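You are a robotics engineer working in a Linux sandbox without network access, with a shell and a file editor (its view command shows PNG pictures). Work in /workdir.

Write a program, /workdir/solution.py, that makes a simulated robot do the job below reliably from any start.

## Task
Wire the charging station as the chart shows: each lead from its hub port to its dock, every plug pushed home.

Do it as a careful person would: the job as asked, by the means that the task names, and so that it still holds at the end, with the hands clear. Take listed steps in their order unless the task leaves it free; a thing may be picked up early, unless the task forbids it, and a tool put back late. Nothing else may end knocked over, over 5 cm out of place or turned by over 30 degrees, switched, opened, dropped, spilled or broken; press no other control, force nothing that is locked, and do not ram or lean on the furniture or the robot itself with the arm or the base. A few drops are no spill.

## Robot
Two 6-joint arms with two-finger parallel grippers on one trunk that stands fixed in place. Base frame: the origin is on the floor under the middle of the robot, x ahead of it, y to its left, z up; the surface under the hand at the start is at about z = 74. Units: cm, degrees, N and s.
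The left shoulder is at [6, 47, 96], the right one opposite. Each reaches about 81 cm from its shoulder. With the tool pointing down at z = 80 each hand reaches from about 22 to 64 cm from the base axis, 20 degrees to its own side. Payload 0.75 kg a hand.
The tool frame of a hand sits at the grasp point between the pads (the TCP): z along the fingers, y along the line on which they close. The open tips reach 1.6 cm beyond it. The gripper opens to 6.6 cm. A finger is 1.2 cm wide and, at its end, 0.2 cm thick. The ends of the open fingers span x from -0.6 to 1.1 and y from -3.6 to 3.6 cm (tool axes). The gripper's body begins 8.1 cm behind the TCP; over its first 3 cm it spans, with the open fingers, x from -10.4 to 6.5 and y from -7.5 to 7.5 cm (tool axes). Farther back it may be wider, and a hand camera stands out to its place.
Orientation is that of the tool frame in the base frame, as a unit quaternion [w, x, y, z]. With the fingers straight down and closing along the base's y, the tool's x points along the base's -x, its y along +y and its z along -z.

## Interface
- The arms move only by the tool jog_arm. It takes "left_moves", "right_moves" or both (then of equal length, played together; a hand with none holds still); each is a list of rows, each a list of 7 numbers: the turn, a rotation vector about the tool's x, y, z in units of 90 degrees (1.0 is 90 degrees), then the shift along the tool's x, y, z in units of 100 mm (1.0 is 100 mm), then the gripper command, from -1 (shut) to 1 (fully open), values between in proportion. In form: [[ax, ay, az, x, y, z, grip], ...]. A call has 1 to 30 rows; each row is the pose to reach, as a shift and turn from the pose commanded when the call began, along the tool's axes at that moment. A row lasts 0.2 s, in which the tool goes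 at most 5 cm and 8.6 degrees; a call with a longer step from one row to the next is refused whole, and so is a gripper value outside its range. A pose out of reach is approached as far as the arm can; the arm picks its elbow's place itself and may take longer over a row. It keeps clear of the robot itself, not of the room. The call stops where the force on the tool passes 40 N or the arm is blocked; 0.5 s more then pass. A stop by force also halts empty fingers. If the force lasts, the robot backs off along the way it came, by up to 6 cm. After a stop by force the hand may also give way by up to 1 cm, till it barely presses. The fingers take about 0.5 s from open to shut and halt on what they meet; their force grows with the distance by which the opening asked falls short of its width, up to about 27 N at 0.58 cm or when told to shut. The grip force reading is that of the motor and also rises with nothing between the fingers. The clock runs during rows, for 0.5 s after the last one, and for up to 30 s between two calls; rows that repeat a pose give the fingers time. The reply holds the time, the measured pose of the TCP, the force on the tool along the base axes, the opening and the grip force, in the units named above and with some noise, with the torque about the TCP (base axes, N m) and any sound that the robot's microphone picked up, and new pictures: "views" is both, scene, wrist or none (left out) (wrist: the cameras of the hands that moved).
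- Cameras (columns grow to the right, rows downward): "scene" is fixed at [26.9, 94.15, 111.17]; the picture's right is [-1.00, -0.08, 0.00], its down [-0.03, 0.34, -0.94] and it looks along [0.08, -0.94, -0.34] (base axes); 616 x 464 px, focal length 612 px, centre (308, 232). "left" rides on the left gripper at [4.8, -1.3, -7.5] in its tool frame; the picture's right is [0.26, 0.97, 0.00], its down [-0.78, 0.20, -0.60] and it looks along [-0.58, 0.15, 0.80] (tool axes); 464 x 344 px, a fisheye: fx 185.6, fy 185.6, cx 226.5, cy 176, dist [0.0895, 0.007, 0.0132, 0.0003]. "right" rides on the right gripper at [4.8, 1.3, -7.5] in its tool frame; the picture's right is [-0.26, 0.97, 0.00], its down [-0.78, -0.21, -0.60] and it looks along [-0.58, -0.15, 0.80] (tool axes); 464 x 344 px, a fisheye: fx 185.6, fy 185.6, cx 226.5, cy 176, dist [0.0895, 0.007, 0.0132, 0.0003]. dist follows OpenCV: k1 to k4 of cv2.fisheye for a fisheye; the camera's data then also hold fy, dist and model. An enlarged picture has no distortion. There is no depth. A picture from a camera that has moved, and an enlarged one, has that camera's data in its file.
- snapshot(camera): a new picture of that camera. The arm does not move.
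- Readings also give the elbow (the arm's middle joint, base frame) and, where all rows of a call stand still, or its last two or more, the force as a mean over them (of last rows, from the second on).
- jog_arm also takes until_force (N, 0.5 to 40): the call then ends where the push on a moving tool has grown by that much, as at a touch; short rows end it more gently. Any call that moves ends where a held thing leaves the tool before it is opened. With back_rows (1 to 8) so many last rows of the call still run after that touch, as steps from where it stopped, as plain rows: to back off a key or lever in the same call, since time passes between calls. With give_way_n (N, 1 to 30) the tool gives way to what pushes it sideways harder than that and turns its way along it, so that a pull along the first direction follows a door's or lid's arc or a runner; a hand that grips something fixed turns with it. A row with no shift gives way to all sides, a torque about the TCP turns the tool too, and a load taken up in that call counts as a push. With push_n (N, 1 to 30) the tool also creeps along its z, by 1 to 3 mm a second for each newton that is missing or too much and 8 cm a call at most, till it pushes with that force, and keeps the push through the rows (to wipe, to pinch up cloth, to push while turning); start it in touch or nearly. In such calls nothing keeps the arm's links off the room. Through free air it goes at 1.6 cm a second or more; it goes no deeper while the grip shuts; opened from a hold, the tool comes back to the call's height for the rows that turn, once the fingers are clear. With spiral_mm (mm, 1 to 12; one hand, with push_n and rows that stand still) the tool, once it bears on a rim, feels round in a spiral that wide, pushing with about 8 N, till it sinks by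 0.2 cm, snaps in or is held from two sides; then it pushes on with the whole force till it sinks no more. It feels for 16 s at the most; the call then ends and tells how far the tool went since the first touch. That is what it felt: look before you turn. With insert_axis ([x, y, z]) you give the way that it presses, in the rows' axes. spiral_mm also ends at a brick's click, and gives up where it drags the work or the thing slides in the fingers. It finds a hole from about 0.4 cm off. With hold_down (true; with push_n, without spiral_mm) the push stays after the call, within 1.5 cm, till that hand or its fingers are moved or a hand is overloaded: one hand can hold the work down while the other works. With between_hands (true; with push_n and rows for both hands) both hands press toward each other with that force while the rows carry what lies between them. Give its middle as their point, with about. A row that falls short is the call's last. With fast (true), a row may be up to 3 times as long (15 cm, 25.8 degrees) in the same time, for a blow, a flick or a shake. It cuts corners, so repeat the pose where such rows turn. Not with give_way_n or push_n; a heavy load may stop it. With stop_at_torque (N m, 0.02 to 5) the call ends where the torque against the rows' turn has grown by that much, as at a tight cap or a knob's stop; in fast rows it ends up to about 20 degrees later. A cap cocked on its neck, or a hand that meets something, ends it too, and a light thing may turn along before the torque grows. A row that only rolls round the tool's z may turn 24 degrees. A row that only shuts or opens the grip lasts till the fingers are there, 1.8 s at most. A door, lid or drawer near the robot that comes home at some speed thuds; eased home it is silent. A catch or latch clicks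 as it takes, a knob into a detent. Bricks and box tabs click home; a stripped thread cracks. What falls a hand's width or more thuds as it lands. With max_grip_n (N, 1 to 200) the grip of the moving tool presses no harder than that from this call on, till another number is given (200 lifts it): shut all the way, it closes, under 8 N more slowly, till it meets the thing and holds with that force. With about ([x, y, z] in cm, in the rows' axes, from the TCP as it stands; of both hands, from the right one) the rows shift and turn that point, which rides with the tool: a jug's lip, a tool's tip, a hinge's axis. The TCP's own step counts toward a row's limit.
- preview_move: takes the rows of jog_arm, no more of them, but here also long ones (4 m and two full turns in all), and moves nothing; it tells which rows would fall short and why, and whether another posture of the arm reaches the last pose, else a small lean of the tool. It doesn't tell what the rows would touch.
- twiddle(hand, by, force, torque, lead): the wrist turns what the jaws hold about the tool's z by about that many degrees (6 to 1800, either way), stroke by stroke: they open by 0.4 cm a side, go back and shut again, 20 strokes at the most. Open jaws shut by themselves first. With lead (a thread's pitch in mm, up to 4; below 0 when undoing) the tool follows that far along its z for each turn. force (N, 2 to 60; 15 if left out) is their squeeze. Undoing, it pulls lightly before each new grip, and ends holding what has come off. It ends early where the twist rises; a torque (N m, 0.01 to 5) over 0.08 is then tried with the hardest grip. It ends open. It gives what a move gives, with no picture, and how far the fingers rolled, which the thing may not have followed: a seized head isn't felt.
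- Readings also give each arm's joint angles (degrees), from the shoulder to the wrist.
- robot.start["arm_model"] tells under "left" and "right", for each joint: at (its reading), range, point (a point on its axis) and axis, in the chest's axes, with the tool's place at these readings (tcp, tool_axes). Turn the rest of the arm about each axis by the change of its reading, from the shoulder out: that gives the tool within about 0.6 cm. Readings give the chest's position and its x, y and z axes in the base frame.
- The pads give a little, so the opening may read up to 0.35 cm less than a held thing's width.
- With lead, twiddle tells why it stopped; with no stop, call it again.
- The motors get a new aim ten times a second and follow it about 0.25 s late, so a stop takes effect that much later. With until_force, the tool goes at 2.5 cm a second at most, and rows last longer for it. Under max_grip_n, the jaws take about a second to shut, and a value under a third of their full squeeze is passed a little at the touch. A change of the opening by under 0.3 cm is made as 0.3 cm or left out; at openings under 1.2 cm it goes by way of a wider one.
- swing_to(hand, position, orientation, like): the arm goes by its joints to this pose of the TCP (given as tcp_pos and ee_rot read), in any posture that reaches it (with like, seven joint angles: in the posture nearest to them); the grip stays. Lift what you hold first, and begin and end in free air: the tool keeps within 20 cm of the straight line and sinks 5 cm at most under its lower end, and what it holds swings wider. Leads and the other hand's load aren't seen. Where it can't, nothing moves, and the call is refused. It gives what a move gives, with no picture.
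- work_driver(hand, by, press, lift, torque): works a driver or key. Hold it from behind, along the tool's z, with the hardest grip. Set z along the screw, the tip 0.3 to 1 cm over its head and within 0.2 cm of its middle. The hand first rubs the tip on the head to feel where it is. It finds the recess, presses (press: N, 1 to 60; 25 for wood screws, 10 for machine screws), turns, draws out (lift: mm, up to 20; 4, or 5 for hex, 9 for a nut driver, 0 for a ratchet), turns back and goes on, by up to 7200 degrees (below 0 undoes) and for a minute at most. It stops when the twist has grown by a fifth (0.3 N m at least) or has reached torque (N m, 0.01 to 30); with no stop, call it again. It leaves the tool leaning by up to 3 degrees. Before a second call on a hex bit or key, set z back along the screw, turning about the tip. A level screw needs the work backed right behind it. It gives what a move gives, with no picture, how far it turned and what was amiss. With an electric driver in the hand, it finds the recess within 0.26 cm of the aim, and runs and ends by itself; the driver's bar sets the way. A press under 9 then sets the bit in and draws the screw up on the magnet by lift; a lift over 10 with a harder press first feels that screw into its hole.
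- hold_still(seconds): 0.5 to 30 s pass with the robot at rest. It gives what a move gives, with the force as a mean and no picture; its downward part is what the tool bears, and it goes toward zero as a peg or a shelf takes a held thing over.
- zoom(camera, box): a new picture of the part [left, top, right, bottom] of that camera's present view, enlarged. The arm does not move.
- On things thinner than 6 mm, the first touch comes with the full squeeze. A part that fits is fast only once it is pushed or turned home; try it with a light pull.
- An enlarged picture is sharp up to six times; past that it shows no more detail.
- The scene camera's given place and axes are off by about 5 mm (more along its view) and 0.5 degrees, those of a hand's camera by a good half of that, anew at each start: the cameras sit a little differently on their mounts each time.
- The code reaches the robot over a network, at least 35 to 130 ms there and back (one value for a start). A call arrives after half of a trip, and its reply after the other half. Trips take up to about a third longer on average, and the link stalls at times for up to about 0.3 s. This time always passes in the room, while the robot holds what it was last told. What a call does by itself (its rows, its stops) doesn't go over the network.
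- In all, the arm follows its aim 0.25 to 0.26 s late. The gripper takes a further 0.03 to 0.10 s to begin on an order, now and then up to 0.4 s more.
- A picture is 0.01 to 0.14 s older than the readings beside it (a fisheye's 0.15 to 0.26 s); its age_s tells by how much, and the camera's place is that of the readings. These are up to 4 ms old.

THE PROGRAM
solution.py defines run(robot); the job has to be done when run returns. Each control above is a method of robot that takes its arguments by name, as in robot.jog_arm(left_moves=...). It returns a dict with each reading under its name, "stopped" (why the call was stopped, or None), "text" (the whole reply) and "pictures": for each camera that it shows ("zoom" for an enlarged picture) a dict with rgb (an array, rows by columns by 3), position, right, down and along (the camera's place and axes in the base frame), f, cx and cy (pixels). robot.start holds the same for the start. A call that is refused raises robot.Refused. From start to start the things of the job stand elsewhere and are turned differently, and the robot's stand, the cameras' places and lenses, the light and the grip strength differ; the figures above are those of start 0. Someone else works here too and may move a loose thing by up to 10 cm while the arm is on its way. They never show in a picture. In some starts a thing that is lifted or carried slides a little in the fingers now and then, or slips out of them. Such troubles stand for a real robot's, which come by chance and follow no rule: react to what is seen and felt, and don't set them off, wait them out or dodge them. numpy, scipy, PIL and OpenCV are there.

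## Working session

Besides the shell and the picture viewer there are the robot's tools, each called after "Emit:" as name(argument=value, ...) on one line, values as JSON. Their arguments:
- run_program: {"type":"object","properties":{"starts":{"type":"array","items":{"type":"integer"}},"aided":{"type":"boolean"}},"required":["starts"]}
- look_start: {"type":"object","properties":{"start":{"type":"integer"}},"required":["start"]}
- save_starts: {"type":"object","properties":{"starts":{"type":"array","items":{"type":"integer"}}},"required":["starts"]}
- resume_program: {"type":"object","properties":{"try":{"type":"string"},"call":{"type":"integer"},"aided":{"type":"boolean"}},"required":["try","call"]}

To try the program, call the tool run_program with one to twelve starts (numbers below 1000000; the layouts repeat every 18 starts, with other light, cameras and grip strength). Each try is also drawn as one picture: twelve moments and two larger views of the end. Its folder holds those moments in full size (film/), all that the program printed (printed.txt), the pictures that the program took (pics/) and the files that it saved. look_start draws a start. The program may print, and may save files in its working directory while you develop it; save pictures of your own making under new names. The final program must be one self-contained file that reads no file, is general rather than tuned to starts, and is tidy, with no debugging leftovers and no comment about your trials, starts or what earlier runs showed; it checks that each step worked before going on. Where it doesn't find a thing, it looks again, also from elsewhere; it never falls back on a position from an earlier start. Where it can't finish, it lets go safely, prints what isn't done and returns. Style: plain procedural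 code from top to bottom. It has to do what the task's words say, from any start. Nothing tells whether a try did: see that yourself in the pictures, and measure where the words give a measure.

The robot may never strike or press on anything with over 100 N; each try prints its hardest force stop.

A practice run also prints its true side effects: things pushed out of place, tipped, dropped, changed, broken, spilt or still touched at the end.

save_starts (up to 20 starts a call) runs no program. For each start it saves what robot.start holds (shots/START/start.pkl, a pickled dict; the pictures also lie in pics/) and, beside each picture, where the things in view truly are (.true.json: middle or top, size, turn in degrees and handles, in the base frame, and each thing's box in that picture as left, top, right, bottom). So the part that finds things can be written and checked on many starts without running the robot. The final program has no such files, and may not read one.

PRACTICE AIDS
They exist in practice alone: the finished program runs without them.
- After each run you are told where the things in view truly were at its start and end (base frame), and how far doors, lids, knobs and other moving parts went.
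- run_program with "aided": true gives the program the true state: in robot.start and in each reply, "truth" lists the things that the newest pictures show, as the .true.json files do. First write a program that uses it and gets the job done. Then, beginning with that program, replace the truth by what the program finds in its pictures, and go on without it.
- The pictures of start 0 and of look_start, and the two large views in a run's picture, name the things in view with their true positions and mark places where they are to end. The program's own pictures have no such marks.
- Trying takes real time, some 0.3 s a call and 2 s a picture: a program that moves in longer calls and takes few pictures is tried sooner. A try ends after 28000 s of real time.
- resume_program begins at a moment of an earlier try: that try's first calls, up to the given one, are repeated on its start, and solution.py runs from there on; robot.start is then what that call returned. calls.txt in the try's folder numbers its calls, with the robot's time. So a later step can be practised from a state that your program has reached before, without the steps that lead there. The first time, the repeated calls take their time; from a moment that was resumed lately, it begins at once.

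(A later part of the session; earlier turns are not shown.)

View /workdir/v/a.png

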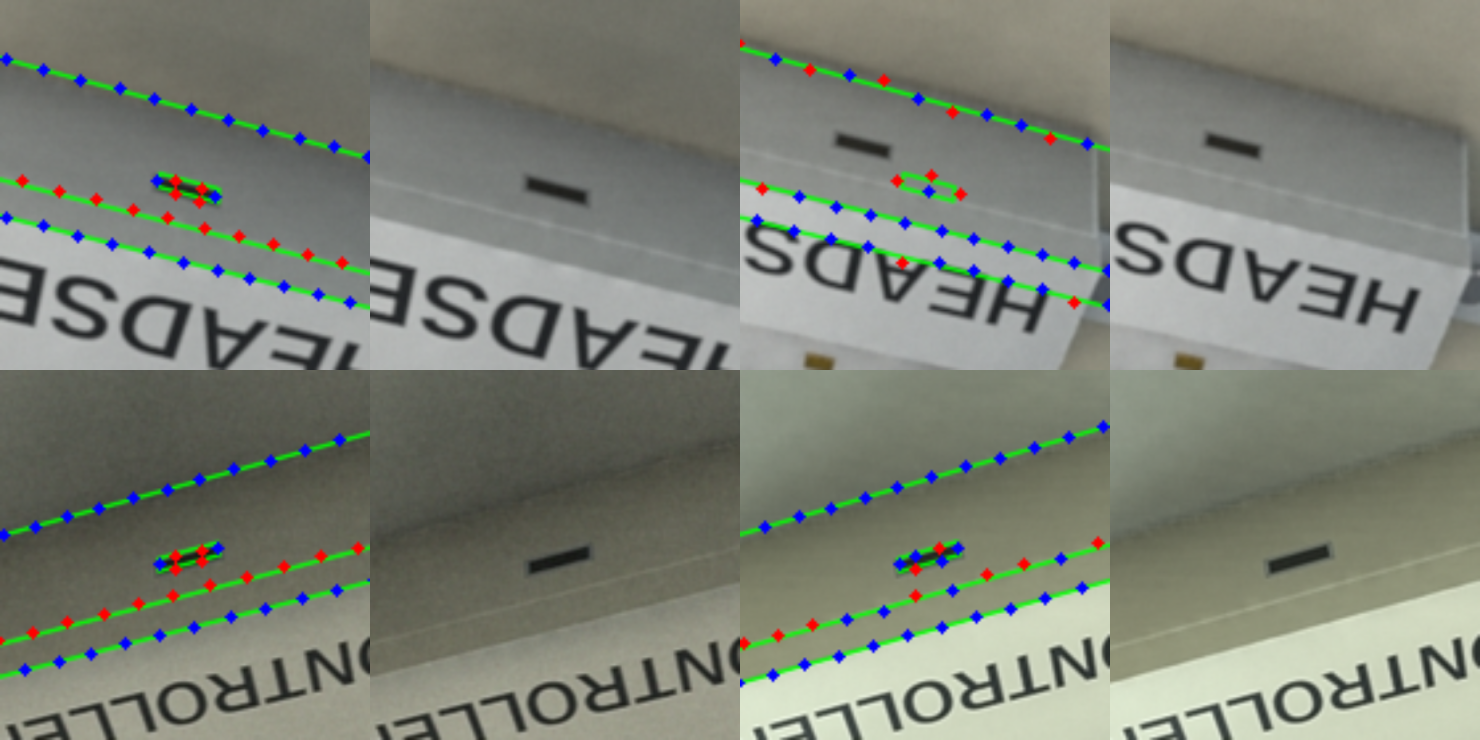

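```bash
cd /workdir && wc -l src/*.py && cat src/p1.py
```

```text
   45 src/debug.py
  350 src/p1.py
  247 src/p2.py
  132 src/p3.py
  176 src/p4.py
  738 src/p5.py
 1688 total
"""Wire the charging station as its chart shows.

The hand cameras find the hub, the docks and the chart. Each plug is then picked off the table,
lined up with its port by eye and pushed home. Lengths are in cm, angles in degrees, forces in N.
"""
from functools import partial
from itertools import product
from types import SimpleNamespace

import cv2
import numpy as np
from scipy.ndimage import gaussian_filter, gaussian_filter1d, map_coordinates
from scipy.optimize import least_squares, linear_sum_assignment
from scipy.spatial.transform import Rotation

TABLE = 74.0
UP = np.array([0.0, 0.0, 1.0])

# The arm: its links, and for each joint the half width of its friction band, the usual offset
# of that band from the command, and its stiffness in N m per degree.
UPPER_ARM, FOREARM, HAND_LENGTH, CRANK = 30.594, 30.0, 20.0, 11.31
FRICTION = np.array([0.15, 0.78, 0.28, 0.22, 0.15, 0.15])
SAG = np.array([0.0, 0.68, 0.0, 0.0, 0.3, 0.0])
STIFFNESS = np.array([1.47, 4.6, 3.8, 1.17, 5.0, 0.15])
LOWEST, HIGHEST = np.array([[-170, -100, 14, -170, -100, -174], [170, 69.7, 175, 170, 125, 174]])
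WAIST_GIVE = 6.9
FULL_GAP = 6.6
GENTLE_GRIP, FULL_GRIP = 8, 200
# A finger in the tool frame, with y counted from its pad: the outline of its tip as the hand
# camera sees it, and its whole hull.
FINGERTIP = np.array([(1.08, 1.03, 0), (0.82, 0.16, 1.6), (0.82, 0, 1.6), (-0.19, 0, 1.6), (-0.75, 0.15, 0)])
FINGER = np.vstack([FINGERTIP, [(-2.7, 0.68, -5.5), (-2.7, 3, -5.5), (2.6, 0.55, -3.9), (2.4, 2.7, -3.7),
                                (3.1, 0.75, -5.5), (3.1, 3, -5.5), (2.7, 0.75, -6.6), (2.7, 3, -6.6)]])
FINGER_POINTS = np.vstack([np.linspace(a, b, 9) for a in FINGERTIP for b in FINGER])

# A plug's frame sits at the front of its body, with x toward the tip. Bodies are length, width
# and height; ports are half width and half height.
BODY = dict(wide=(2.8, 1.7, 1.0), slim=(2.8, 1.3, 0.9), barrel=(2.8, 1.15, 1.15), cable=(1.0, 0.5, 0.5))
BODY.update({kind + ' on edge': (length, height, width) for kind, (length, width, height) in BODY.items() if width > height})
TIP = dict(wide=0.9, slim=0.6, barrel=1.0)
PORT = dict(wide=(0.663, 0.289), slim=(0.48, 0.181), barrel=(0.325, 0.325))
PORT_HEIGHT = 2.4
FACE = 0.1
HUB_PORTS = (6.0, 2.0, -2.0, -6.0)

# For each lead its hue, and the mix of red, green and blue that sets it off from grey.
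HUE = dict(red=356.0, orange=22.0, yellow=48.0, green=142.0)
TINT = dict(red=(1, -0.7, -0.3), orange=(1, -0.3, -0.7), yellow=(0.6, 0.4, -1), green=(-0.8, 1, -0.2))

MOST_TRIES = 10


class Setback(Exception):
    """A step did not work out; the hands are cleared and it may be tried again."""


# ---------------------------------------------------------------- geometry

def turn(axes, angles):
    return Rotation.from_euler(axes, angles, degrees=True).as_matrix()


def rotvec(R):
    return Rotation.from_matrix(R).as_rotvec(degrees=True)


def from_rotvec(v):
    return Rotation.from_rotvec(v, degrees=True).as_matrix()


def angle_between(R0, R1):
    return np.linalg.norm(rotvec(R0.T @ R1))


def heading_of(R):
    return np.degrees(np.arctan2(R[1, 0], R[0, 0]))


def tool_axes(pitch, heading=0.0):
    """The tool pointing down, with the fingers tipped forward by pitch."""
    return turn('ZY', [heading, 180 - pitch])


def blend(start, end, share):
    (p0, R0), (p1, R1) = start, end
    return p0 + (p1 - p0) * share, R0 @ from_rotvec(rotvec(R0.T @ R1) * share)


def unit(v):
    return v / (np.linalg.norm(v, axis=-1, keepdims=True) + 1e-9)


def robust(misfit):
    """Misfits made to count for less and less beyond 1."""
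    return np.sign(misfit) * np.sqrt(np.log1p(misfit ** 2))


# ---------------------------------------------------------------- arms

def joints_for(hand, p, R):
    wrist = p - HAND_LENGTH * R[:, 2] - hand.shoulder
    elbow = np.arccos(np.clip((wrist @ wrist - UPPER_ARM ** 2 - FOREARM ** 2) / (2 * UPPER_ARM * FOREARM), -1, 1))
    lift = (np.arctan2(np.hypot(wrist[0], wrist[1]), wrist[2])
            - np.arctan2(FOREARM * np.sin(elbow), UPPER_ARM + FOREARM * np.cos(elbow)))
    waist, lift, elbow = np.degrees([np.arctan2(wrist[1], wrist[0]), lift, elbow])
    rest = Rotation.from_matrix(turn('ZY', [waist, lift + elbow]).T @ R).as_euler('ZYZ', degrees=True)
    return np.r_[waist, lift - CRANK, elbow + CRANK, rest]


def pose_for(hand, q):
    forearm = turn('ZY', [q[0], q[1] + q[2]])
    R = forearm @ turn('ZYZ', q[3:])
    upper_arm = turn('ZY', [q[0], q[1] + CRANK])
    return hand.shoulder + UPPER_ARM * upper_arm[:, 2] + FOREARM * forearm[:, 2] + HAND_LENGTH * R[:, 2], R


def leeway(hand, p, R):
    """Roughly how many degrees the arm has left at this read pose before a limit, a straight wrist,
    or the gripper's body meeting the robot's own platform."""
    q = joints_for(hand, p, R)
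    off_platform = p[0] - 9.5 * R[0, 2] + 0.4 * (p[2] - TABLE) - 24.6 - 1.5 * abs(R[0, 1]) - 3 * max(R[0, 0], 0)
    return min(70 - q[1], (q[2] - 20) / 2, 170 - q[2], (120 - abs(q[3])) / 3,
               (q[4] - 10) / 2, (122 - q[4]) / 2, (170 - abs(q[5])) / 2, 3 * off_platform)


def joint_bend(hand, q, force):
    """By how much each joint gives way under a force on the tool."""
    p = pose_for(hand, q)[0]
    levers = np.array([pose_for(hand, q + step)[0] - p for step in 0.01 * np.eye(6)]) / 0.01
    return np.degrees(levers @ force) / 100 / STIFFNESS


def take_reading(hand, reply):
    w, x, y, z = reply[hand.side + '_ee_rot']
    hand.pos = np.array(reply[hand.side + '_tcp_pos'], float)
    hand.read = Rotation.from_quat([x, y, z, w]).as_matrix()
    hand.joints = list(reply[hand.side + '_joint angles'])
    hand.force = np.array(reply[hand.side + '_contact_force'], float)
    hand.gap = reply[hand.side + '_finger_gap']
    hand.squeeze = reply[hand.side + '_gripper_force']


def new_hand(robot, side):
    """The state of one hand. Its tool is truly turned by lean from where it is read, and its
    camera truly sits off by mount; both are measured from pictures."""
    shoulder = np.add(robot.start['chest position'], robot.start['arm_model'][side]['point'][1])
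    hand = SimpleNamespace(robot=robot, side=side, sign=1 if side == 'left' else -1, shoulder=shoulder,
                           opening=FULL_GAP, sag=SAG.copy(), lean=np.eye(3), usual_lean=np.eye(3),
                           mount=np.zeros(3), heard=set())
    hand.perch = np.array([37.0, 29.0 * hand.sign, TABLE + 31])
    take_reading(hand, robot.start)
    hand.aim = hand.pos, hand.read
    hand.lens = robot.start['pictures'][side]
    hand.camera_at = hand.read.T @ (hand.lens['position'] - hand.pos)
    hand.camera_axes = hand.read.T @ axes_of(hand.lens)
    return hand


def true_axes(hand):
    return hand.read @ hand.lean


def play(hand, poses, preview=False, **options):
    """Command these poses one after the other. A stop, or a pose out of reach, raises a Setback."""
    path = [hand.aim]
    for pose in poses:
        last = path[-1]
        count = int(max(np.linalg.norm(pose[0] - last[0]) / 4.8, angle_between(last[1], pose[1]) / 8.3)) + 1
        path += [blend(last, pose, (k + 1) / count) for k in range(count)]
    for first in range(1, len(path), 30):
        p0, R0 = hand.aim
        part = path[first:first + 30]
        rows = [[*(rotvec(R0.T @ R) / 90), *(R0.T @ (p - p0) / 10), 2 * hand.opening / FULL_GAP - 1] for p, R in part]
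        moves = {hand.side + '_moves': np.array(rows).tolist()}
        if preview and 'fall short' in hand.robot.preview_move(**moves)['text']:
            note('   short', hand.robot.preview_move(**moves)['text'][:200], part[-1][0].round(1))  #D
            raise Setback('the arm cannot reach there')
        follow(hand, hand.robot.jog_arm(**moves, **options, views='none'), part[-1])


def follow(hand, reply, aim):
    """Take in what a move toward this aim has reported."""
    take_reading(hand, reply)
    trace(hand, reply)  #D
    hand.heard |= {sound for sound in ('snap', 'pop') if sound in reply['text']}
    hand.aim = aim
    if reply['stopped'] or 'now the measured' in reply['text']:
        hand.aim = hand.pos, hand.read
        raise Setback(reply['stopped'] or 'the arm fell short')


def anchor(hand):
    """Give the present aim in absolute terms, so that errors of the relative moves do not add up."""
    p, R = hand.aim
    x, y, z, w = Rotation.from_matrix(R).as_quat().tolist()
    follow(hand, hand.robot.swing_to(hand=hand.side, position=p.tolist(), orientation=[w, x, y, z], like=hand.joints), hand.aim)


def path_to(hand, goal, step):
    """Joint angles from here to the goal: along a straight line, unless that would flip the wrist,
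    and in steps that are not too long for the tool or for a joint."""
    q = np.array([joints_for(hand, *blend((hand.pos, hand.read), goal, share)) for share in np.linspace(0, 1, 41)])
    if np.abs(np.diff(q, axis=0)).max() > 15 or q[:, 4].min() < min(12, q[0, 4], q[-1, 4]) - 1:
        q = np.linspace(q[0], q[-1], 41)
    least = max(np.linalg.norm(goal[0] - hand.pos) / step, angle_between(hand.read, goal[1]) / 7) / 40
    rows = np.r_[0, np.cumsum(np.maximum((np.abs(np.diff(q, axis=0)) / [6, 6, 7, 12, 12, 12]).max(1), least + 1e-9))]
    marks = np.linspace(0, rows[-1], int(rows[-1]) + 2)
    return np.column_stack([np.interp(marks, rows, angles) for angles in q.T])


def go(hand, p, R, step=3.5, rest=0):
    """Bring the tool to a pose. Each joint is aimed past its friction, whose band is learned on the way."""
    goal = np.asarray(p, float), R @ hand.lean.T
    q = path_to(hand, goal, step)
    way = np.sign(np.diff(q, axis=0))
    aims = np.where(np.ptp(q, axis=0) < 0.06, joints_for(hand, *hand.aim), q[1:] - hand.sag + way * FRICTION).clip(LOWEST, HIGHEST)
    play(hand, [pose_for(hand, aim) for aim in [*aims] + [aims[-1]] * rest], preview=len(aims) > 4 or leeway(hand, *goal) < 3)
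    reached = joints_for(hand, hand.pos, hand.read)
    offset = reached - aims[-1]
    moved = (reached - q[-2]) * way[-1] > 0.15
    hand.sag = np.where(moved, 0.4 * hand.sag + 0.6 * (offset + way[-1] * FRICTION),
                        np.clip(hand.sag, offset - FRICTION, offset + FRICTION)).clip(-2, 2)


def press(hand, p, R, force):
    """Tense the arm at a pose so that the tool presses along this force, as far as the waist allows."""
    R = R @ hand.lean.T
    q = joints_for(hand, p, R)
    way = np.sign(joints_for(hand, p + 0.1 * unit(force), R) - q)
    aim = np.clip(q - hand.sag + way * FRICTION + joint_bend(hand, q, force), LOWEST, HIGHEST)
    waist = joints_for(hand, hand.pos, hand.read)[0]
    aim[0] = np.clip(aim[0], waist - WAIST_GIVE, waist + WAIST_GIVE)
    play(hand, [pose_for(hand, aim)])


def relax(hand):
    play(hand, [pose_for(hand, joints_for(hand, hand.pos, hand.read) - hand.sag)] * 2)


def lower(hand, p, R):
    """Let the tool down the last bit to a pose in short steps, and stop where it meets something."""
    for height in (0.8, 0.4, 0):
        sag = hand.sag
        go(hand, p + height * UP, R, step=0.5)
        note('      low', height, (hand.pos - p).round(2), hand.force)  #D
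        if hand.pos[2] > p[2] + height + 0.15 and hand.force[2] > 6:
            hand.sag = sag
            relax(hand)
            return


def set_fingers(hand, opening, force=FULL_GRIP):
    hand.opening = opening
    play(hand, [hand.aim] * 3, max_grip_n=force)


# ---------------------------------------------------------------- cameras

def axes_of(camera):
    u, _, vt = np.linalg.svd(np.column_stack([camera['right'], camera['down'], camera['along']]))
    return u @ vt


def fisheye_radius(angle, dist):
    return angle * np.polyval([*dist[::-1], 1], angle ** 2)


def project(pic, points):
    v = (np.asarray(points, float) - pic.at) @ pic.axes
    if pic.dist is None:
        scale = 1 / np.maximum(v[..., 2], 0.1)
    else:
        radius = np.hypot(v[..., 0], v[..., 1]) + 1e-9
        scale = fisheye_radius(np.arctan2(radius, v[..., 2]), pic.dist) / radius
    return pic.centre + pic.f * scale[..., None] * v[..., :2]


def rays(pic, pixels):
    v = (np.asarray(pixels, float) - pic.centre) / pic.f
    radius = np.linalg.norm(v, axis=-1, keepdims=True) + 1e-9
    if pic.dist is None:
        angle = np.arctan(radius)
    else:
        angles = np.linspace(0, 1.6, 800)
        angle = np.interp(radius, fisheye_radius(angles, pic.dist), angles)
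    return np.concatenate([np.sin(angle) * v / radius, np.cos(angle)], -1) @ pic.axes.T


def sample(image, pixels, outside=0):
    pixels = pixels.astype(np.float32)
    return cv2.remap(image.astype(np.float32), pixels[..., 0], pixels[..., 1], cv2.INTER_LINEAR,
                     borderValue=(outside,) * 3)


def camera_model(hand, lens, at, axes):
    """A camera that is read at this place, put where it truly is."""
    fix = true_axes(hand) @ hand.read.T
    return SimpleNamespace(at=hand.pos + fix @ (at - hand.pos) + true_axes(hand) @ hand.mount, axes=fix @ axes,
                           f=lens['f'], centre=np.array([lens['cx'], lens['cy']]),
                           dist=lens['dist'] if lens.get('model') == 'fisheye' else None)


def on_finger(points, gap, side):
    return (points + [0, gap / 2, 0]) * [1, side, 1]


def develop(hand, shot):
    """A picture with its true camera, its colours balanced, and masks of the leads and the fingers."""
    pic = camera_model(hand, shot, shot['position'], axes_of(shot))
    pic.raw = shot['rgb'].astype(np.float32)
    some = pic.raw[::4, ::4].reshape(-1, 3)
    grey = some[(some.max(1) > 70) & (some.max(1) < 250) & (np.ptp(some, axis=1) < 0.3 * some.max(1))]
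    cast = np.median(grey / grey.mean(1, keepdims=True), 0) if len(grey) > 100 else np.ones(3, np.float32)
    pic.rgb = pic.raw / cast
    hue, saturation, value = cv2.split(cv2.cvtColor(cv2.GaussianBlur(pic.rgb, (0, 0), 0.8) / 255, cv2.COLOR_RGB2HSV))
    chroma = saturation * value
    apart = {colour: np.abs((hue - h + 180) % 360 - 180) for colour, h in HUE.items()}
    nearest = np.min(list(apart.values()), 0)
    pic.lead, pic.strength = {}, {}
    for colour in HUE:
        mask = (apart[colour] <= nearest) & (nearest < 35) & (chroma > 0.035)
        vivid = chroma[mask & (saturation > 0.4) & (chroma > 0.08)]
        usual = np.percentile(vivid, 75) if len(vivid) > 30 else 0.4
        pic.strength[colour] = mask * (saturation + chroma / usual)
        pic.lead[colour] = (pic.strength[colour] > 0.82) & (saturation > 0.2)
    pic.finger = {}
    for side in (-1, 1):
        corners = project(pic, hand.pos + on_finger(FINGER, hand.gap, side) @ true_axes(hand).T)
        pic.finger[side] = np.zeros(hue.shape, np.uint8)
        cv2.fillConvexPoly(pic.finger[side], cv2.convexHull(corners.clip(-5000, 5000).astype(np.int32)), 1)
    leads = (np.any(list(pic.lead.values()), 0) & (chroma > 0.18)).astype(np.uint8)
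    leads = cv2.morphologyEx(leads, cv2.MORPH_OPEN, np.ones((3, 3), np.uint8))
    pic.hidden = cv2.dilate(leads | pic.finger[-1] | pic.finger[1], np.ones((7, 7), np.uint8))
    keep(hand, shot, pic)  #D
    return pic


def wide_view(hand):
    return develop(hand, hand.robot.snapshot(camera=hand.side)['pictures'][hand.side])


def close_view(hand, point, size):
    """An enlarged picture of a square of that many pixels round a point."""
    camera = camera_model(hand, hand.lens, hand.pos + hand.read @ hand.camera_at, hand.read @ hand.camera_axes)
    limit = np.array(hand.lens['rgb'].shape[1::-1]) - size
    corner = np.clip(project(camera, point) - size / 2, 0, limit)
    reply = hand.robot.zoom(camera=hand.side, box=np.r_[corner, corner + size].tolist())
    return develop(hand, reply['pictures']['zoom'])
```

```bash
cd /workdir && cat src/p2.py
```

```text
# ---------------------------------------------------------------- fitting edge models

def chain(points, facing, dark=0):
    """Edges through these points, each as start, end, the way its face looks, and whether
    the dark side is known (1 or -1 for the side)."""
    return [[*a, *b, *facing, dark] for a, b in zip(points, points[1:])]


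def port_edges(kind, y=0.0):
    w, h = PORT[kind]
    if kind == 'barrel':
        rim = [(1.023 * w * np.cos(a), 1.023 * h * np.sin(a)) for a in np.linspace(0, 2 * np.pi, 13)]
    else:
        rim = [(-w, -h), (w, -h), (w, h), (-w, h), (-w, -h)]
    return chain([(0, y + a, b) for a, b in rim], (-1, 0, 0), -1)


def box_edges(kind):
    """The hub (kind 'wide') or a dock, seen from the middle of its ports, with x into the box."""
    front = (-1, 0, 0)
    if kind == 'wide':
        edges = chain([(0.09, -8.44, -2.23), (0.09, 8.44, -2.23)], front)
        edges += chain([(0.09, -8.8, -1.93), (0.09, -8.8, 1.62), (0.09, 8.8, 1.62), (0.09, 8.8, -1.93)], front)
        edges += chain([(6.59, -8.44, 1.57), (6.59, 8.44, 1.57)], UP)
        for y in (-8.94, 8.94):
            edges += chain([(0.6, y, 1.57), (6.1, y, 1.57)], UP)
        for y in HUB_PORTS:
            edges += port_edges(kind, y)
        return np.array(edges)
    edges = chain([(0.15, -4.2, -2.5), (0.15, 4.2, -2.5)], front)
    edges += chain([(0.07, -4.5, 0.91), (0.07, 4.5, 0.91)], front)
    edges += chain([(x, y, 1.76) for x, y in [(0.07, -4.5), (0.07, 4.5), (6.64, 4.5), (6.64, -4.5), (0.07, -4.5)]], UP)
    for y in (-4.48, 4.48):
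        edges += chain([(0.12, y, -2.3), (0.07, y, 1.76)], front)
    return np.array(edges + port_edges(kind))


def visible_pieces(pic, edges, p, R):
    """Cut the edges that face the camera into pieces of some 14 pixels: starts, ends, dark sides."""
    eye = (pic.at - p) @ R
    pieces = []
    for edge in edges:
        a, b, facing = edge[:3], edge[3:6], edge[6:9]
        if unit(eye - (a + b) / 2) @ facing > 0.15:
            length = max(np.linalg.norm(project(pic, p + R @ a) - project(pic, p + R @ b)), 6)
            cuts = np.linspace(1.5 / length, 1 - 1.5 / length, int(np.clip(round(length / 14), 1, 60)) + 1)
            pieces += [[*(a + (b - a) * s), *(a + (b - a) * t), edge[9]] for s, t in zip(cuts, cuts[1:])]
    pieces = np.reshape(pieces, (-1, 7))
    return pieces[:, :3], pieces[:, 3:6], pieces[:, 6]


def find_steps(pic, a, b, dark, reach):
    """Look across each piece for a step in colour: its pixel, the way across, and its strength."""
    normal = unit((b - a) @ [[0, 1], [-1, 0]])
    offsets = np.arange(-reach - 3, reach + 3.01, 0.5)
    along = a[:, None] + (b - a)[:, None] * ((np.arange(8) + 0.5) / 8)[:, None]
    grid = along[:, :, None] + normal[:, None, None] * offsets[:, None]
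    profile = sample(pic.raw, grid.reshape(-1, len(offsets), 2)).reshape(len(a), 8, -1, 3).mean(1)
    slope = 2 * gaussian_filter1d(profile, 1.6 if reach < 5 else 2.4, axis=1, order=1)[:, 5:-5]
    offsets, known = offsets[5:-5], dark[:, None] != 0
    size = np.where(known, np.maximum(slope.sum(2) * dark[:, None] / 3 ** 0.5, 0), np.linalg.norm(slope, axis=2))
    peak = (size >= np.roll(size, 1, 1)) & (size >= np.roll(size, -1, 1))
    merit = np.where(known, size, np.minimum(size, 10)) * np.exp(-0.5 * (offsets / reach) ** 2) * peak
    k = merit.argmax(1).clip(1, len(offsets) - 2)
    before, top, after = (size[np.arange(len(a)), k + d] for d in (-1, 0, 1))
    shift = offsets[k] + 0.25 * np.clip((before - after) / np.minimum(before - 2 * top + after, -1e-6), -1, 1)
    pixels = (a + b) / 2 + normal * shift[:, None]
    inside = ((pixels > 5) & (pixels < np.array(pic.raw.shape[1::-1]) - 6)).all(1)
    return pixels, normal, top * inside


def fit_edges(pic, edges, p0, R0, reaches, doubt=(3, 3, 3, 2, 2, 2), unseen=1.0):
    """Fit an edge model to a picture, from a guess that is good to about doubt (three turns, three shifts).
    Gives its pose and the share of its edges that were found, in which hidden ones weigh unseen."""
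    def pose(x):
        return p0 + x[3:], from_rotvec(x[:3]) @ R0

    def misfit(x):
        p, R = pose(x)
        return ((project(pic, p + (a + b) / 2 @ R.T) - pixels) * normal).sum(1) * weight

    def cost(x):
        return np.r_[robust(misfit(x) * 5 / reach), x / doubt]

    x = np.zeros(6)
    for reach in reaches:
        p, R = pose(x)
        a, b, dark = visible_pieces(pic, edges, p, R)
        if len(a) < 6:
            return p0, R0, 0.0
        pixels, normal, strength = find_steps(pic, project(pic, p + a @ R.T), project(pic, p + b @ R.T), dark, reach)
        seen = sample(pic.hidden, pixels[None], 1)[0] == 0
        weight = np.clip((strength - 0.5) / 2, 0, 1) * np.where(dark != 0, 1.5, 1) * seen
        x = least_squares(cost, x, x_scale=[3, 3, 3, 1, 1, 1], max_nfev=25).x
    found = (np.abs(misfit(x)) < weight) * np.minimum(weight, 1)
    draw_edges(pic, edges, *pose(x), pixels, found)  #D
    return *pose(x), np.average(found, weights=(1 + 3 * np.abs(dark)) * np.where(seen, 1, unseen))


def calibrate_camera(hand):
    """Find where the camera sits from where the open fingertips appear."""
    R = true_axes(hand)
    pic = close_view(hand, hand.pos + 1.2 * R[:, 2], 180)
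    pic.hidden[:] = 0
    edges = [edge for side in (-1, 1) for edge in chain(on_finger(FINGERTIP, hand.gap, side), -UP, side)]
    p, _, score = fit_edges(pic, np.array(edges), hand.pos, R, (30, 20, 12, 6, 3), doubt=[0.02] * 3 + [0.6] * 3)
    shift = R.T @ (hand.pos - p)
    note('mount', hand.side, (hand.mount + shift).round(2), round(score, 2))  #D
    if score < 0.6 or np.linalg.norm(shift) > 1.2:
        return False
    hand.mount += shift
    return True


# ---------------------------------------------------------------- hub and docks

def edge_maps(pic):
    """For each of twelve directions, how near each pixel is to an edge that runs across it."""
    smooth = cv2.GaussianBlur(pic.raw, (0, 0), 1.2)
    gx, gy = cv2.Sobel(smooth, -1, 1, 0) / 8, cv2.Sobel(smooth, -1, 0, 1) / 8
    xx, yy, xy = (gx * gx).sum(2), (gy * gy).sum(2), (gx * gy).sum(2)
    strength = np.clip((np.sqrt(xx + yy) - 0.7) / 2, 0, 1) * (1 - pic.hidden)
    angle = np.arctan2(2 * xy, xx - yy)
    disc = cv2.getStructuringElement(cv2.MORPH_ELLIPSE, (7, 7))
    maps = [strength * np.clip(4 * np.cos(angle - k * np.pi / 6) - 3, 0, 1) for k in range(12)]
    return np.array([cv2.GaussianBlur(cv2.dilate(cv2.GaussianBlur(m, (0, 0), 1.2), disc), (0, 0), 1.5) for m in maps])


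def find_port(pic, p, R, kind, radius):
    """The clearest port-shaped patch on a box's face within radius of p, and how clear it is."""
    steps = np.arange(-int((radius + 1.2) * 30), int((radius + 1.2) * 30) + 1) / 30
    y, z = np.meshgrid(steps, steps)
    pixels = project(pic, p + y[..., None] * R[:, 1] + z[..., None] * R[:, 2])
    face = sample(cv2.GaussianBlur(pic.raw, (0, 0), 0.7), pixels)
    seen = (sample(pic.hidden, pixels, 1) == 0).astype(np.float32)
    a, b = np.meshgrid(np.arange(-33, 34) / 30, np.arange(-33, 34) / 30)
    w, h = PORT[kind]
    outside = np.hypot(a, b) - w if kind == 'barrel' else np.maximum(np.abs(a) - w, np.abs(b) - h)

    def statistics(region):
        kernel = region.astype(np.float32) / region.sum()
        share = cv2.filter2D(seen, -1, kernel) + 1e-6
        mean = cv2.filter2D(face * seen[..., None], -1, kernel) / share[..., None]
        square = cv2.filter2D((face ** 2).sum(2) * seen, -1, kernel) / share
        return mean, np.maximum(square - (mean ** 2).sum(2), 0), share

    hole, hole_spread, hole_share = statistics(outside < -0.03)
    rim, rim_spread, rim_share = statistics((outside > 0.06) & (outside < 0.3))
    clear = np.linalg.norm(rim - hole, axis=2) / np.sqrt(rim_spread + 0.3 * hole_spread + 9)
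    clear *= (hole_share > 0.6) & (rim_share > 0.5) & (np.hypot(y, z) < radius)
    best = np.unravel_index(clear.argmax(), clear.shape)
    return p + y[best] * R[:, 1] + z[best] * R[:, 2], clear[best]


def find_boxes(pic, kind, centre, half_depth, half_width, most):
    """Try a box's edges at all places round centre; gives the best fits as (score, position, axes)."""
    maps, edges = edge_maps(pic), box_edges(kind)
    places = centre + np.stack(np.meshgrid(np.arange(-half_depth, half_depth, 0.3), np.arange(-half_width, half_width, 0.3),
                                           [-1.0, 0.0, 1.0]), -1).reshape(-1, 3)
    guesses = []
    for heading in (-10, -5, 0, 5, 10):
        R = turn('z', heading)
        a, b, dark = visible_pieces(pic, edges, centre, R)
        run = project(pic, centre + b @ R.T) - project(pic, centre + a @ R.T)
        way = np.round(np.arctan2(run[:, 1], run[:, 0]) * 12 / np.pi + 6).astype(int) % 12
        pixels = np.round(project(pic, places[:, None] + (a + b) / 2 @ R.T)).astype(int)
        inside = pixels.clip(0, np.array(maps.shape[:0:-1]) - 1)
        hits = maps[way, inside[..., 1], inside[..., 0]] * (inside == pixels).all(2)
        scores = np.average(hits, axis=1, weights=1 + 3 * np.abs(dark))
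        guesses += [(scores[k], places[k], R) for k in np.argsort(-scores)[:300]]
    seeds = []
    for _, p, R in sorted(guesses, key=lambda guess: -guess[0]):
        near = [np.linalg.norm(p - q) for q, _ in seeds]
        if len(seeds) < most and min(near, default=9) > 0.7 and sum(d < 3 for d in near) < 3:
            seeds.append((p, R))
    fits = [fit_edges(pic, edges, p, R, (10, 6, 3, 2)) for p, R in seeds]
    upright = [(score, p, R) for p, R, score in fits if R[2, 2] > 0.97 and abs(p[2] - centre[2]) < 3]
    return sorted(upright, key=lambda fit: -fit[0])


def straighten(hand, p, R, axes):
    """A box was seen at p and R but truly has these axes: correct the hand's lean, and give p anew."""
    fix = axes @ R.T
    hand.lean = hand.read.T @ fix @ true_axes(hand)
    return hand.pos + fix @ (p - hand.pos)


def port_clearness(pic, p, R, kind):
    return min(find_port(pic, p + y * R[:, 1], R, kind, 0.15)[1] for y in (HUB_PORTS if kind == 'wide' else [0]))


def dock_label(pic, p, R):
    """The strip of a dock's top that bears its name, seen square on."""
    y, x = np.meshgrid(np.linspace(4.2, -4.2, 196), np.linspace(2.6, 0.4, 52))
    return sample(pic.rgb, project(pic, p + np.stack([x, y, np.full_like(x, 1.76)], -1) @ R.T))


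# ---------------------------------------------------------------- the chart

def chart_bars(pic, row_x):
    """For each colour the longest bar behind the row, as the rays to its left and its right end."""
    bars = {}
    for colour, mask in pic.lead.items():
        count, labels = cv2.connectedComponents(mask.astype(np.uint8))
        longest = 20
        for k in range(1, count):
            pixels = np.argwhere(labels == k)[:, ::-1]
            if len(pixels) < 25:
                continue
            middle = pixels.mean(0)
            way = np.linalg.eigh(np.cov(pixels.T))[1][:, 1]
            along, across = (pixels - middle) @ way, (pixels - middle) @ [-way[1], way[0]]
            ray = rays(pic, middle)
            behind = pic.at[0] + ray[0] * (TABLE - pic.at[2]) / min(ray[2], -0.01) > row_x + 10
            if behind and np.ptp(along) > max(longest, 4 * np.ptp(across)):
                longest = np.ptp(along)
                ends = rays(pic, middle + np.outer([along.min(), along.max()], way))
                bars[colour] = ends[np.argsort(-np.arctan2(ends[:, 1], ends[:, 0]))]
    return bars


def chart_rows(pic, bars):
    """For each colour the hub port that its bar starts from, counted from 0, and the label that it leads to."""
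    ends = np.array(list(bars.values()))
    ranks = np.argsort(np.argsort(-ends[..., 2], axis=0), axis=0)
    sheet = np.stack([np.tile([0.0, 1.0], (len(bars), 1)), ranks], -1).reshape(-1, 2)
    pixels = project(pic, pic.at + ends).reshape(-1, 2)
    warp = cv2.findHomography(sheet, pixels)[0]
    if warp is None or np.abs(cv2.perspectiveTransform(sheet[None], warp)[0] - pixels).max() > 6:
        return None
    rows = {}
    for colour, (port, line) in zip(bars, ranks):
        grid = np.stack(np.meshgrid(np.linspace(0.97, 1.76, 234), line + np.linspace(-0.34, 0.34, 78)), -1)
        label = cv2.perspectiveTransform(grid, warp)
        if label.min() < 0 or label.max() > len(pic.rgb):
            return None
        rows[colour] = port, sample(pic.rgb, label)
    return rows


def likeness(on_chart, on_dock):
    """How well a dock's name matches a label on the chart, up to 1."""
    label, name = (cv2.GaussianBlur(patch.mean(2), (0, 0), 1.5) for patch in (on_chart, on_dock))
    return max(cv2.matchTemplate(label, cv2.resize(name, None, fx=scale, fy=scale), cv2.TM_CCOEFF_NORMED).max()
               for scale in np.arange(0.88, 1.13, 0.03))
```

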